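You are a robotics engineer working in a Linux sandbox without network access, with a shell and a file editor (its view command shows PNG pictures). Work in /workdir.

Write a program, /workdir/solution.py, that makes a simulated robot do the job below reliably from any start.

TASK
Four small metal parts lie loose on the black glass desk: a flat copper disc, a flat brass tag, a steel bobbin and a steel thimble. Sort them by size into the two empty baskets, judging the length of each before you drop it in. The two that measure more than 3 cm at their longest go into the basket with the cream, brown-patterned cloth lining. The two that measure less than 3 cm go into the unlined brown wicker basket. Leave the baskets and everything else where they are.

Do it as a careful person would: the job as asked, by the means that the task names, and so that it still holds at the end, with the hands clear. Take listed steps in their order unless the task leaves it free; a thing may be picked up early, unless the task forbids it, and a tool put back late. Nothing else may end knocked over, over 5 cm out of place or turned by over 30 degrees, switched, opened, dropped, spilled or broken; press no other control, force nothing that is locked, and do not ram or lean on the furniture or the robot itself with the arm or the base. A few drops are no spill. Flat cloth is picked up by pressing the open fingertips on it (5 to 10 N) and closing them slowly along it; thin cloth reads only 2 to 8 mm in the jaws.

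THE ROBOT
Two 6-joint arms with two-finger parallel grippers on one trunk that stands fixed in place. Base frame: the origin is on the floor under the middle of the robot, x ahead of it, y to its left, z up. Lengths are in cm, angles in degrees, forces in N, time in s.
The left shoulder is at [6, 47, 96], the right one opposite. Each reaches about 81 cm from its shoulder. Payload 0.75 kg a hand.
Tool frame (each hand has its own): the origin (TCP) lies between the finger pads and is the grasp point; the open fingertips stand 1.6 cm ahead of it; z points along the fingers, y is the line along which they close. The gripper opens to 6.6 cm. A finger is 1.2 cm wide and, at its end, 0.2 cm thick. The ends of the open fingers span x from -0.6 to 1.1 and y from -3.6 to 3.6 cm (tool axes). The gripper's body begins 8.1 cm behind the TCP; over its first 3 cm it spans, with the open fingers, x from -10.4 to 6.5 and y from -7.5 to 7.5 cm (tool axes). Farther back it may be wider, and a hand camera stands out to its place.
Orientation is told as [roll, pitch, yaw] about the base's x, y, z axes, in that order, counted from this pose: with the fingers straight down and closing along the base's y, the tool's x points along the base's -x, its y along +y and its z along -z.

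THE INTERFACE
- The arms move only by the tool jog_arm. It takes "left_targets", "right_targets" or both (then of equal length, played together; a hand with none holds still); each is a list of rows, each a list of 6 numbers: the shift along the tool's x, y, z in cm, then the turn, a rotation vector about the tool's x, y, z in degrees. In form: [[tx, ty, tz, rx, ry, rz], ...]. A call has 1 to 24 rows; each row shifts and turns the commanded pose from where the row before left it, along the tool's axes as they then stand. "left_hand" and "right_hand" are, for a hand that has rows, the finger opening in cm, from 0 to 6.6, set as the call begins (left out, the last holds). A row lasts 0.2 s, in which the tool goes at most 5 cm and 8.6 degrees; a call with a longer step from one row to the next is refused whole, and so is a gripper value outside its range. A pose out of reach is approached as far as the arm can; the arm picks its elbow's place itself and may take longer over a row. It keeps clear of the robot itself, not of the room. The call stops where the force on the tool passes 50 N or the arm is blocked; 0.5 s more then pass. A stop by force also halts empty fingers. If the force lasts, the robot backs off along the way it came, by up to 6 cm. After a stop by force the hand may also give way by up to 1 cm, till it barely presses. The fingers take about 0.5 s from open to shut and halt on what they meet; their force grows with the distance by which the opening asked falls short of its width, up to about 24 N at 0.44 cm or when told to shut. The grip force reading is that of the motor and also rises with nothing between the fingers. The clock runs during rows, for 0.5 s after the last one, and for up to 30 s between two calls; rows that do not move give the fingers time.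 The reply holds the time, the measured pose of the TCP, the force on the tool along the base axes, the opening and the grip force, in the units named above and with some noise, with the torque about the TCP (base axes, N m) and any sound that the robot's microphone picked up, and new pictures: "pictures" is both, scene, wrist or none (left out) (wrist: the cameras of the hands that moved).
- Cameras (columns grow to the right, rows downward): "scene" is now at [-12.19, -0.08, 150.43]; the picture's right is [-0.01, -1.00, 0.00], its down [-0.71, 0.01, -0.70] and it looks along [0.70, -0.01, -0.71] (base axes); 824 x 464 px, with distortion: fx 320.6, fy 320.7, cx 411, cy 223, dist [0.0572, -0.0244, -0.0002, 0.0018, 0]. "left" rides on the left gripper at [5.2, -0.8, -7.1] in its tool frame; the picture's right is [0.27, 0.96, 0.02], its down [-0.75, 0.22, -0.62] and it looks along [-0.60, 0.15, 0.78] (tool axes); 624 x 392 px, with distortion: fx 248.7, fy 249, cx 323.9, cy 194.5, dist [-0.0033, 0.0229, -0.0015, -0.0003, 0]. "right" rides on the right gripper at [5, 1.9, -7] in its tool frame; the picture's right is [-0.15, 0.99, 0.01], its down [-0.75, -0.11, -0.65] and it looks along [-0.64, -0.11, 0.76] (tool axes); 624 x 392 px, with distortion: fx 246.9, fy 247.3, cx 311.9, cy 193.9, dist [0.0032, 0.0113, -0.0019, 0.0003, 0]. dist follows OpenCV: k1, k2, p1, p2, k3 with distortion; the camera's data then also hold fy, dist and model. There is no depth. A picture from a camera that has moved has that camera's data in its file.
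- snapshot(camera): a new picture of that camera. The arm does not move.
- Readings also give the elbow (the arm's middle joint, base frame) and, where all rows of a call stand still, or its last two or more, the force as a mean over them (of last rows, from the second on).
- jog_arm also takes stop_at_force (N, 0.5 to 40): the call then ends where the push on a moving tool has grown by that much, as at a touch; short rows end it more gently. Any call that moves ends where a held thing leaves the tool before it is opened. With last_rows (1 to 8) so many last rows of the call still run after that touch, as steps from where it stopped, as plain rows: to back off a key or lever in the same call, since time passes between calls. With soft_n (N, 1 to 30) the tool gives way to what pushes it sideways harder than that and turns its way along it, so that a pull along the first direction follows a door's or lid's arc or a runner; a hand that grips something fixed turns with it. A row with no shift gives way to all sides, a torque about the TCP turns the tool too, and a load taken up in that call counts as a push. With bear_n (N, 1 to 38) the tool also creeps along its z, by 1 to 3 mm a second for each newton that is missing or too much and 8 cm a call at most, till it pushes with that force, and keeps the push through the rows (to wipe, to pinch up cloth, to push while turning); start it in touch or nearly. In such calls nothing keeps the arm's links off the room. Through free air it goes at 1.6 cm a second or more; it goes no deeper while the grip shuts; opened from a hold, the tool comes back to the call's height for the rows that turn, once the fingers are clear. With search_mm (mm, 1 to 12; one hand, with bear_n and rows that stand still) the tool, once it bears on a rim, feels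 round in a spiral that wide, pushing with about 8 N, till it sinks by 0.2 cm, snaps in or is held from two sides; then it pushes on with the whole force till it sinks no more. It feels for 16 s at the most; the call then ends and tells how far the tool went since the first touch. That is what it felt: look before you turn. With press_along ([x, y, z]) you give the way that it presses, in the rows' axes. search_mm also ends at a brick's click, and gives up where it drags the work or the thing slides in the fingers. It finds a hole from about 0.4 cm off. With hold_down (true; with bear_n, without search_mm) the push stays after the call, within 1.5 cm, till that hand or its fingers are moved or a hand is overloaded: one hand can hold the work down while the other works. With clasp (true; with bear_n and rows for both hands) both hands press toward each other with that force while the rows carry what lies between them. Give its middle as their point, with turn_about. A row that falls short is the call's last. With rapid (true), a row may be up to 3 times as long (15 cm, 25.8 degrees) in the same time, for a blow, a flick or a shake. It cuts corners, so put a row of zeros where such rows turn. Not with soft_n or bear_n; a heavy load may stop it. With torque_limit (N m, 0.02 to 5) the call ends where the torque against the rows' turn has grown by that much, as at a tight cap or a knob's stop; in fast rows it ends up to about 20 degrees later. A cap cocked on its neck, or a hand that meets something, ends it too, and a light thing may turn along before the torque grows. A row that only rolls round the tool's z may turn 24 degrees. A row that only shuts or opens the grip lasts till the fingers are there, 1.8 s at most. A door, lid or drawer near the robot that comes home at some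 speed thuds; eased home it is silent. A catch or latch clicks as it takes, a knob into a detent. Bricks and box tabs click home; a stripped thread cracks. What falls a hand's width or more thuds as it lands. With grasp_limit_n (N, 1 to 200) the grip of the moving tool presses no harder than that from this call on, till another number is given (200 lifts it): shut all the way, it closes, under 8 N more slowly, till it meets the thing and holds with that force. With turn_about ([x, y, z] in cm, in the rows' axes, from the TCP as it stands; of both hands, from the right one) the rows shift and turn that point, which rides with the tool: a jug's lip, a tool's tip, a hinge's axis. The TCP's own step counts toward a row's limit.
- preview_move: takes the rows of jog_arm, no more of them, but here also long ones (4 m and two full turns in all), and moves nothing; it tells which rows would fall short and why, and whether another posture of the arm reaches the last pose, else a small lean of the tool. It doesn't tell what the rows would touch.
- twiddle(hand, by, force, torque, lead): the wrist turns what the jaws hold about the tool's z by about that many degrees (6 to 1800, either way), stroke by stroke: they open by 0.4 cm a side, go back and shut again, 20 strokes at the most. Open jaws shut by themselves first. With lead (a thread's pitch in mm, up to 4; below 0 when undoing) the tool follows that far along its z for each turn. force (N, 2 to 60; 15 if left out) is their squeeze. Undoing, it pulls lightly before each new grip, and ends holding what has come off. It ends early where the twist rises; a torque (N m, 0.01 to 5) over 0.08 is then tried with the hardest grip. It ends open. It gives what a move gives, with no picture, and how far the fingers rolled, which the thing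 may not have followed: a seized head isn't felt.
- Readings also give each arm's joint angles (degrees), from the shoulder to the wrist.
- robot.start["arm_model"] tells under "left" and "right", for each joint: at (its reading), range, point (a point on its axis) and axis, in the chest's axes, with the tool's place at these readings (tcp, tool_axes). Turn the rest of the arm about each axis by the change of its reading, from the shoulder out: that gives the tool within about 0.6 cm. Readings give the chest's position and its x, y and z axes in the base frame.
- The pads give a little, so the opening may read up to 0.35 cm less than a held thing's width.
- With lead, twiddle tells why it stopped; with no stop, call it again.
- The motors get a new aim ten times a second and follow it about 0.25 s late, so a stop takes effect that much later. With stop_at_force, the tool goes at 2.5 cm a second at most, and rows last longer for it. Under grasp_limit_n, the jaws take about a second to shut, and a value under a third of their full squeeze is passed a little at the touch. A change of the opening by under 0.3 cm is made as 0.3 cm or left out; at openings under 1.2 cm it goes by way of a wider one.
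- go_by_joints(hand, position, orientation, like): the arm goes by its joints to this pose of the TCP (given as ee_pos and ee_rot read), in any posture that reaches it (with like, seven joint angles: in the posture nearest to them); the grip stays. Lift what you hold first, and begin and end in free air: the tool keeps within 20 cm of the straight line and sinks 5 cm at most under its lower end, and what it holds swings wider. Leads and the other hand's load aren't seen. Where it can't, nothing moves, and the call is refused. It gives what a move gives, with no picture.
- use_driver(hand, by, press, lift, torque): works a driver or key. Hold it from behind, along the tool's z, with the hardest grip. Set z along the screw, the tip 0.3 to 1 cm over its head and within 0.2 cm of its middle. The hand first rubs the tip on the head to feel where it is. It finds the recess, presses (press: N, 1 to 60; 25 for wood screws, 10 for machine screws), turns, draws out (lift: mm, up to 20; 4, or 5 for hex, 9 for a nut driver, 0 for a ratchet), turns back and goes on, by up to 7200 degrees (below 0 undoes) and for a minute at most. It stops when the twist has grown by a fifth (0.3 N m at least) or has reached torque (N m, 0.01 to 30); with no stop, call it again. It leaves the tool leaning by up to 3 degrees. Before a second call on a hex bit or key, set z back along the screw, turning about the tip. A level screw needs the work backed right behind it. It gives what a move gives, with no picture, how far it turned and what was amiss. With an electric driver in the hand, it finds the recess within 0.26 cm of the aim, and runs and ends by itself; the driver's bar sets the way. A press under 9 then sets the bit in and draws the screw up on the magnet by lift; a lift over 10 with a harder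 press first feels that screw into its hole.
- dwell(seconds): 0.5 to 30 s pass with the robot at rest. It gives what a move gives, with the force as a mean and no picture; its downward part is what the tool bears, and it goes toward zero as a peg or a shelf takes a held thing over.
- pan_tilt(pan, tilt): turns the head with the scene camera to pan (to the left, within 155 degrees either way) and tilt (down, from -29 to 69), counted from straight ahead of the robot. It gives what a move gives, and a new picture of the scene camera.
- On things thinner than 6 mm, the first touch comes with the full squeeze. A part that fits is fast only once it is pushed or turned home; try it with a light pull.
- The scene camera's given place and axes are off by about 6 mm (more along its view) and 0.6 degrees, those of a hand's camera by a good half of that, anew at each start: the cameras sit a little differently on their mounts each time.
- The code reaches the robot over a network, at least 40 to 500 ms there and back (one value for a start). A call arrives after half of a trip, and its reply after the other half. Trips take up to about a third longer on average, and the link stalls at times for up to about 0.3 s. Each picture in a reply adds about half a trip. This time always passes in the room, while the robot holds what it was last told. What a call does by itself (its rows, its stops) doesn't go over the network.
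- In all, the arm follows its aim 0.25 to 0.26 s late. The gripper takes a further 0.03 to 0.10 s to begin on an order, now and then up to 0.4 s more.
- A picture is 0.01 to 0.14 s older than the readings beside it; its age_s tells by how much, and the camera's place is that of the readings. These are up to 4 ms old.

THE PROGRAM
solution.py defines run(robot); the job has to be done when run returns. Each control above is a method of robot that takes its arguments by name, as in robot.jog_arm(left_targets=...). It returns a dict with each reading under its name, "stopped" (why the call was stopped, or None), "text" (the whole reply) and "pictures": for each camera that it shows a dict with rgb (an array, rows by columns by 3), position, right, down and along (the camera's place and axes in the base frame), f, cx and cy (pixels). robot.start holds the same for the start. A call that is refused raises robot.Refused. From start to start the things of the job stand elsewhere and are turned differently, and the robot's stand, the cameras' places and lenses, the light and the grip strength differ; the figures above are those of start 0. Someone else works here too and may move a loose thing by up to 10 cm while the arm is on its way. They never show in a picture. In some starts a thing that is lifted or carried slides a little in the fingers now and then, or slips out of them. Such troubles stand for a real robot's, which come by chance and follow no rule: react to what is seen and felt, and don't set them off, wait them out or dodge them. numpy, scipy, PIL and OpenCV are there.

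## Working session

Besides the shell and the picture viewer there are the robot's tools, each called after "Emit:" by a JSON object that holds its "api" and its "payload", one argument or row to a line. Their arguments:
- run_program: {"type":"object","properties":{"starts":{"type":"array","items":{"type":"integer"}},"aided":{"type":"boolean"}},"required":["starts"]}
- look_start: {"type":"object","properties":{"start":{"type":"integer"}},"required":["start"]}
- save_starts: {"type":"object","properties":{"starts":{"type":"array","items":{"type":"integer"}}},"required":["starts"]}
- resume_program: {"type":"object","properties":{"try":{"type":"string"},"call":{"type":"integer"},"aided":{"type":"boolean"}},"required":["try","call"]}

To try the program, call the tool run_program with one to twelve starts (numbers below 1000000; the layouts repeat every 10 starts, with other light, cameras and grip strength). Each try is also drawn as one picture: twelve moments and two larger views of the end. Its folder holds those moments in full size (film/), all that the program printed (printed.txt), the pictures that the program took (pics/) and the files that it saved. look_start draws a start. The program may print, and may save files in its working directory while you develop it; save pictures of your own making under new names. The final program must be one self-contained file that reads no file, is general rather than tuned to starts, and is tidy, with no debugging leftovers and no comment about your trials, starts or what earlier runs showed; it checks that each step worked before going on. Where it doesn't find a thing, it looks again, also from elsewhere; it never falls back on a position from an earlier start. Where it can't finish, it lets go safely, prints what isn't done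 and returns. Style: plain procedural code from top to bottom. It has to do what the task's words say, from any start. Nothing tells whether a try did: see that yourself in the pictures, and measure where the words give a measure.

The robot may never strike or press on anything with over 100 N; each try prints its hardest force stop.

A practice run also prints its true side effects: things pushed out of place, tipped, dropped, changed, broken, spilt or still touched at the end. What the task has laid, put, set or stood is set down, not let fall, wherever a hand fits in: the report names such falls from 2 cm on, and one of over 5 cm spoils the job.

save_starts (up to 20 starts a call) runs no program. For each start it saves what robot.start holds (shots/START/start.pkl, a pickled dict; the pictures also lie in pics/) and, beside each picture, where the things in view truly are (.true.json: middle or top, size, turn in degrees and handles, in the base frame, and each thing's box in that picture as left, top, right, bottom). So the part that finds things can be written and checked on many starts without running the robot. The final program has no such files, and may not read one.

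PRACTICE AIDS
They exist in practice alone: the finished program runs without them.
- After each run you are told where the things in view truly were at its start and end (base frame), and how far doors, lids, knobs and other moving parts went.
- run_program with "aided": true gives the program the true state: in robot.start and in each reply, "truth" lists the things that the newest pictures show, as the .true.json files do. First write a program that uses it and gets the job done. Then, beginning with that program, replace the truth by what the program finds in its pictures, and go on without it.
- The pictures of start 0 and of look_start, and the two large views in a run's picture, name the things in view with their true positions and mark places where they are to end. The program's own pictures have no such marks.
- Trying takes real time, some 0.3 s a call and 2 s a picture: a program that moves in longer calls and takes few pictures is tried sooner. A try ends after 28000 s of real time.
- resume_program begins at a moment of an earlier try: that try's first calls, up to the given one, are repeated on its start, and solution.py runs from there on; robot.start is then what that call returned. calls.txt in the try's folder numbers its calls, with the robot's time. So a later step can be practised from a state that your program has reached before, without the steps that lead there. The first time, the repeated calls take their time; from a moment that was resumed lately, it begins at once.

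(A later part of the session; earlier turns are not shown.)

Emit:
{"api": "resume_program", "payload": {
  "try": "028_start3411",
  "call": 290,
  "aided": true
}}

```text
start 3411: the program ran to its end; ended at 692 s after 9 calls; force stops 0; side effects: none; picture: runs/030_start3411/film.png
truly, at the start (base frame, cm): thimble middle [61.7, 3.7, 79.6], turned -70.0 degrees; wicker basket middle [62.4, -15.3, 84.5], turned -19.0 degrees; steel bobbin middle [49.1, 4.8, 79.1], turned -12.0 degrees; brass fob middle [42.7, 17.2, 78.7], turned 88.0 degrees; lined basket middle [77.3, 28.8, 83.0], turned -178.0 degrees; copper disc middle [50.2, 21.4, 78.7], turned 42.0 degrees
truly, at the end (base frame, cm): wicker basket middle [62.4, -15.3, 84.5], turned -19.0 degrees; brass fob middle [75.1, 29.2, 79.2], turned 32.0 degrees; lined basket middle [77.3, 28.8, 83.0], turned -178.0 degrees; copper disc middle [73.4, 30.5, 79.4], turned 17.0 degrees
brass fob from its basket: [-2.2  0.4 -3.8]
copper disc from its basket: [-3.9  1.7 -3.6]
thimble from its basket: [-2.5 -3.9 -4.7]
steel bobbin from its basket: [-5.3 -7.9 -5. ]
```

Emit:
{"api": "resume_program", "payload": {
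  "try": "028_start3412",
  "call": 244,
  "aided": true
}}

```text
start 3412: the program ran to its end; ended at 530 s after 9 calls; force stops 0; side effects: none; picture: runs/031_start3412/film.png
truly, at the start (base frame, cm): thimble middle [63.5, 6.3, 79.6], turned -172.0 degrees; wicker basket middle [64.1, -10.2, 84.6], turned 10.0 degrees; steel bobbin middle [41.1, -7.2, 79.2], turned -139.0 degrees; brass fob middle [44.3, -0.1, 78.8], turned -166.0 degrees; lined basket middle [66.1, 23.8, 83.0], turned -45.0 degrees; copper disc middle [46.7, 24.6, 78.7], turned 84.0 degrees
truly, at the end (base frame, cm): wicker basket middle [64.1, -10.2, 84.6], turned 10.0 degrees; steel bobbin middle [68.9, -4.4, 80.1], turned -87.0 degrees; brass fob middle [70.7, 23.9, 79.2], turned -2.0 degrees; lined basket middle [66.1, 23.8, 83.0], turned -45.0 degrees; copper disc middle [63.0, 27.2, 79.2], turned -127.0 degrees
brass fob from its basket: [ 4.6  0.1 -3.8]
copper disc from its basket: [-3.1  3.4 -3.8]
thimble from its basket: [ 2.2 -3.9 -4.7]
steel bobbin from its basket: [ 4.8  5.8 -4.5]
```

Emit:
{"api": "resume_program", "payload": {
  "try": "028_start3414",
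  "call": 212,
  "aided": true
}}

```text
start 3414: the program ran to its end; ended at 480 s after 9 calls; force stops 0; side effects: none; picture: runs/032_start3414/film.png
truly, at the start (base frame, cm): thimble middle [63.3, 5.5, 78.7], turned 86.0 degrees; wicker basket middle [61.9, -17.5, 83.6], turned 90.0 degrees; steel bobbin middle [38.5, 0.6, 78.2], turned 180.0 degrees; brass fob middle [49.9, 16.6, 77.8], turned 36.0 degrees; lined basket middle [71.2, 20.8, 82.1], turned 179.0 degrees; copper disc middle [52.5, 1.3, 77.8], turned 138.0 degrees
truly, at the end (base frame, cm): wicker basket middle [61.9, -17.5, 83.6], turned 90.0 degrees; brass fob middle [68.7, 21.5, 78.3], turned 3.0 degrees; lined basket middle [71.2, 20.8, 82.1], turned 179.0 degrees; copper disc middle [66.9, 19.0, 78.5], turned 49.0 degrees
brass fob from its basket: [-2.5  0.7 -3.8]
copper disc from its basket: [-4.3 -1.8 -3.6]
thimble from its basket: [-6.9 -2.5 -4.4]
steel bobbin from its basket: [-1.5 -5.2 -4.5]
```

Emit:
{"api": "resume_program", "payload": {
  "try": "028_start3415",
  "call": 217,
  "aided": true
}}

```text
start 3415: the program ran to its end; ended at 471 s after 9 calls; force stops 0; side effects: none; picture: runs/033_start3415/film.png
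truly, at the start (base frame, cm): thimble middle [62.3, 3.7, 78.6], turned 76.0 degrees; wicker basket middle [73.8, -15.0, 83.1], turned -44.0 degrees; steel bobbin middle [42.3, 2.2, 78.0], turned -166.0 degrees; brass fob middle [52.5, 27.4, 77.6], turned 72.0 degrees; lined basket middle [73.2, 31.3, 81.6], turned -168.0 degrees; copper disc middle [62.2, 8.8, 77.6], turned -10.0 degrees
truly, at the end (base frame, cm): wicker basket middle [73.8, -15.0, 83.1], turned -44.0 degrees; brass fob middle [71.2, 31.0, 78.1], turned -165.0 degrees; lined basket middle [73.2, 31.3, 81.6], turned -168.0 degrees; copper disc middle [72.5, 30.3, 78.4], turned -139.0 degrees
brass fob from its basket: [-2.  -0.3 -3.5]
copper disc from its basket: [-0.7 -1.  -3.2]
thimble from its basket: [-1.8 -0.3 -4.4]
steel bobbin from its basket: [ 6.3  5.2 -4.2]
```

Emit:
{"api": "resume_program", "payload": {
  "try": "028_start3416",
  "call": 188,
  "aided": true
}}

```text
start 3416: the program ran to its end; ended at 397 s after 8 calls; force stops 0; side effects: none; picture: runs/034_start3416/film.png
truly, at the start (base frame, cm): thimble middle [51.4, 40.6, 79.6], turned 145.0 degrees; wicker basket middle [64.1, 20.2, 84.4], turned -97.0 degrees; steel bobbin middle [30.9, 48.8, 79.2], turned -162.0 degrees; brass fob middle [51.5, 51.6, 78.8], turned -129.0 degrees; lined basket middle [65.8, 68.4, 83.0], turned -178.0 degrees; copper disc middle [41.4, 72.6, 78.7], turned -40.0 degrees
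truly, at the end (base frame, cm): thimble middle [57.4, 21.9, 79.8], turned -100.0 degrees; wicker basket middle [64.1, 20.2, 84.4], turned -97.0 degrees; steel bobbin middle [65.6, 26.8, 80.0], turned 18.0 degrees; lined basket middle [65.8, 68.8, 83.0], turned -176.0 degrees; copper disc middle [70.3, 73.5, 79.2], turned -160.0 degrees
brass fob from its basket: [-2.5  0.4 -3.8]
copper disc from its basket: [ 4.5  4.7 -3.8]
thimble from its basket: [-6.7  1.7 -4.6]
steel bobbin from its basket: [ 1.5  6.6 -4.4]
```

Emit:
{"api": "resume_program", "payload": {
  "try": "028_start3417",
  "call": 204,
  "aided": true
}}

```text
start 3417: the program ran to its end; ended at 460 s after 9 calls; force stops 0; side effects: none; picture: runs/035_start3417/film.png
truly, at the start (base frame, cm): thimble middle [55.9, 14.4, 79.5], turned -99.0 degrees; wicker basket middle [59.1, -15.1, 84.2], turned -62.0 degrees; steel bobbin middle [39.4, -12.0, 79.1], turned -1.0 degrees; brass fob middle [43.1, 3.5, 78.7], turned 22.0 degrees; lined basket middle [60.9, 32.2, 82.7], turned 137.0 degrees; copper disc middle [40.5, 13.0, 78.6], turned 51.0 degrees
truly, at the end (base frame, cm): wicker basket middle [59.1, -15.1, 84.2], turned -62.0 degrees; brass fob middle [59.8, 32.0, 79.1], turned -132.0 degrees; lined basket middle [60.9, 32.2, 82.7], turned 137.0 degrees; copper disc middle [57.7, 33.6, 79.2], turned -87.0 degrees
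brass fob from its basket: [-1.1 -0.2 -3.6]
copper disc from its basket: [-3.2  1.4 -3.5]
thimble from its basket: [-1.   6.5 -4.5]
steel bobbin from its basket: [-6.9 -1.2 -4.3]
```

Emit:
{"api": "resume_program", "payload": {
  "try": "028_start3418",
  "call": 203,
  "aided": true
}}

```text
start 3418: the program ran to its end; ended at 468 s after 9 calls; force stops 0; side effects: none; picture: runs/036_start3418/film.png
truly, at the start (base frame, cm): thimble middle [66.0, 12.5, 79.2], turned 104.0 degrees; wicker basket middle [67.3, -9.5, 83.6], turned 39.0 degrees; steel bobbin middle [43.5, 1.8, 78.7], turned -17.0 degrees; brass fob middle [55.6, 16.6, 78.3], turned -91.0 degrees; lined basket middle [69.3, 28.1, 82.1], turned -96.0 degrees; copper disc middle [61.8, 9.4, 78.3], turned -122.0 degrees
truly, at the end (base frame, cm): wicker basket middle [67.3, -9.5, 83.6], turned 39.0 degrees; steel bobbin middle [68.0, -4.9, 79.1], turned 65.0 degrees; brass fob middle [67.6, 30.3, 78.7], turned 179.0 degrees; lined basket middle [69.3, 28.1, 82.1], turned -96.0 degrees; copper disc middle [68.5, 29.9, 79.0], turned 58.0 degrees
brass fob from its basket: [-1.7  2.2 -3.4]
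copper disc from its basket: [-0.8  1.8 -3.1]
thimble from its basket: [-3.5  1.8 -3.7]
steel bobbin from its basket: [ 0.7  4.6 -4.5]
```

```bash
cd /workdir; cp dev/old/final_020.py solution.py; cmp solution.py runs/028_start3419/solution.py && echo same; grep -n -i "truth\|open(\|pickle\|debug\|trial\|TODO" solution.py
```

```text
same
```

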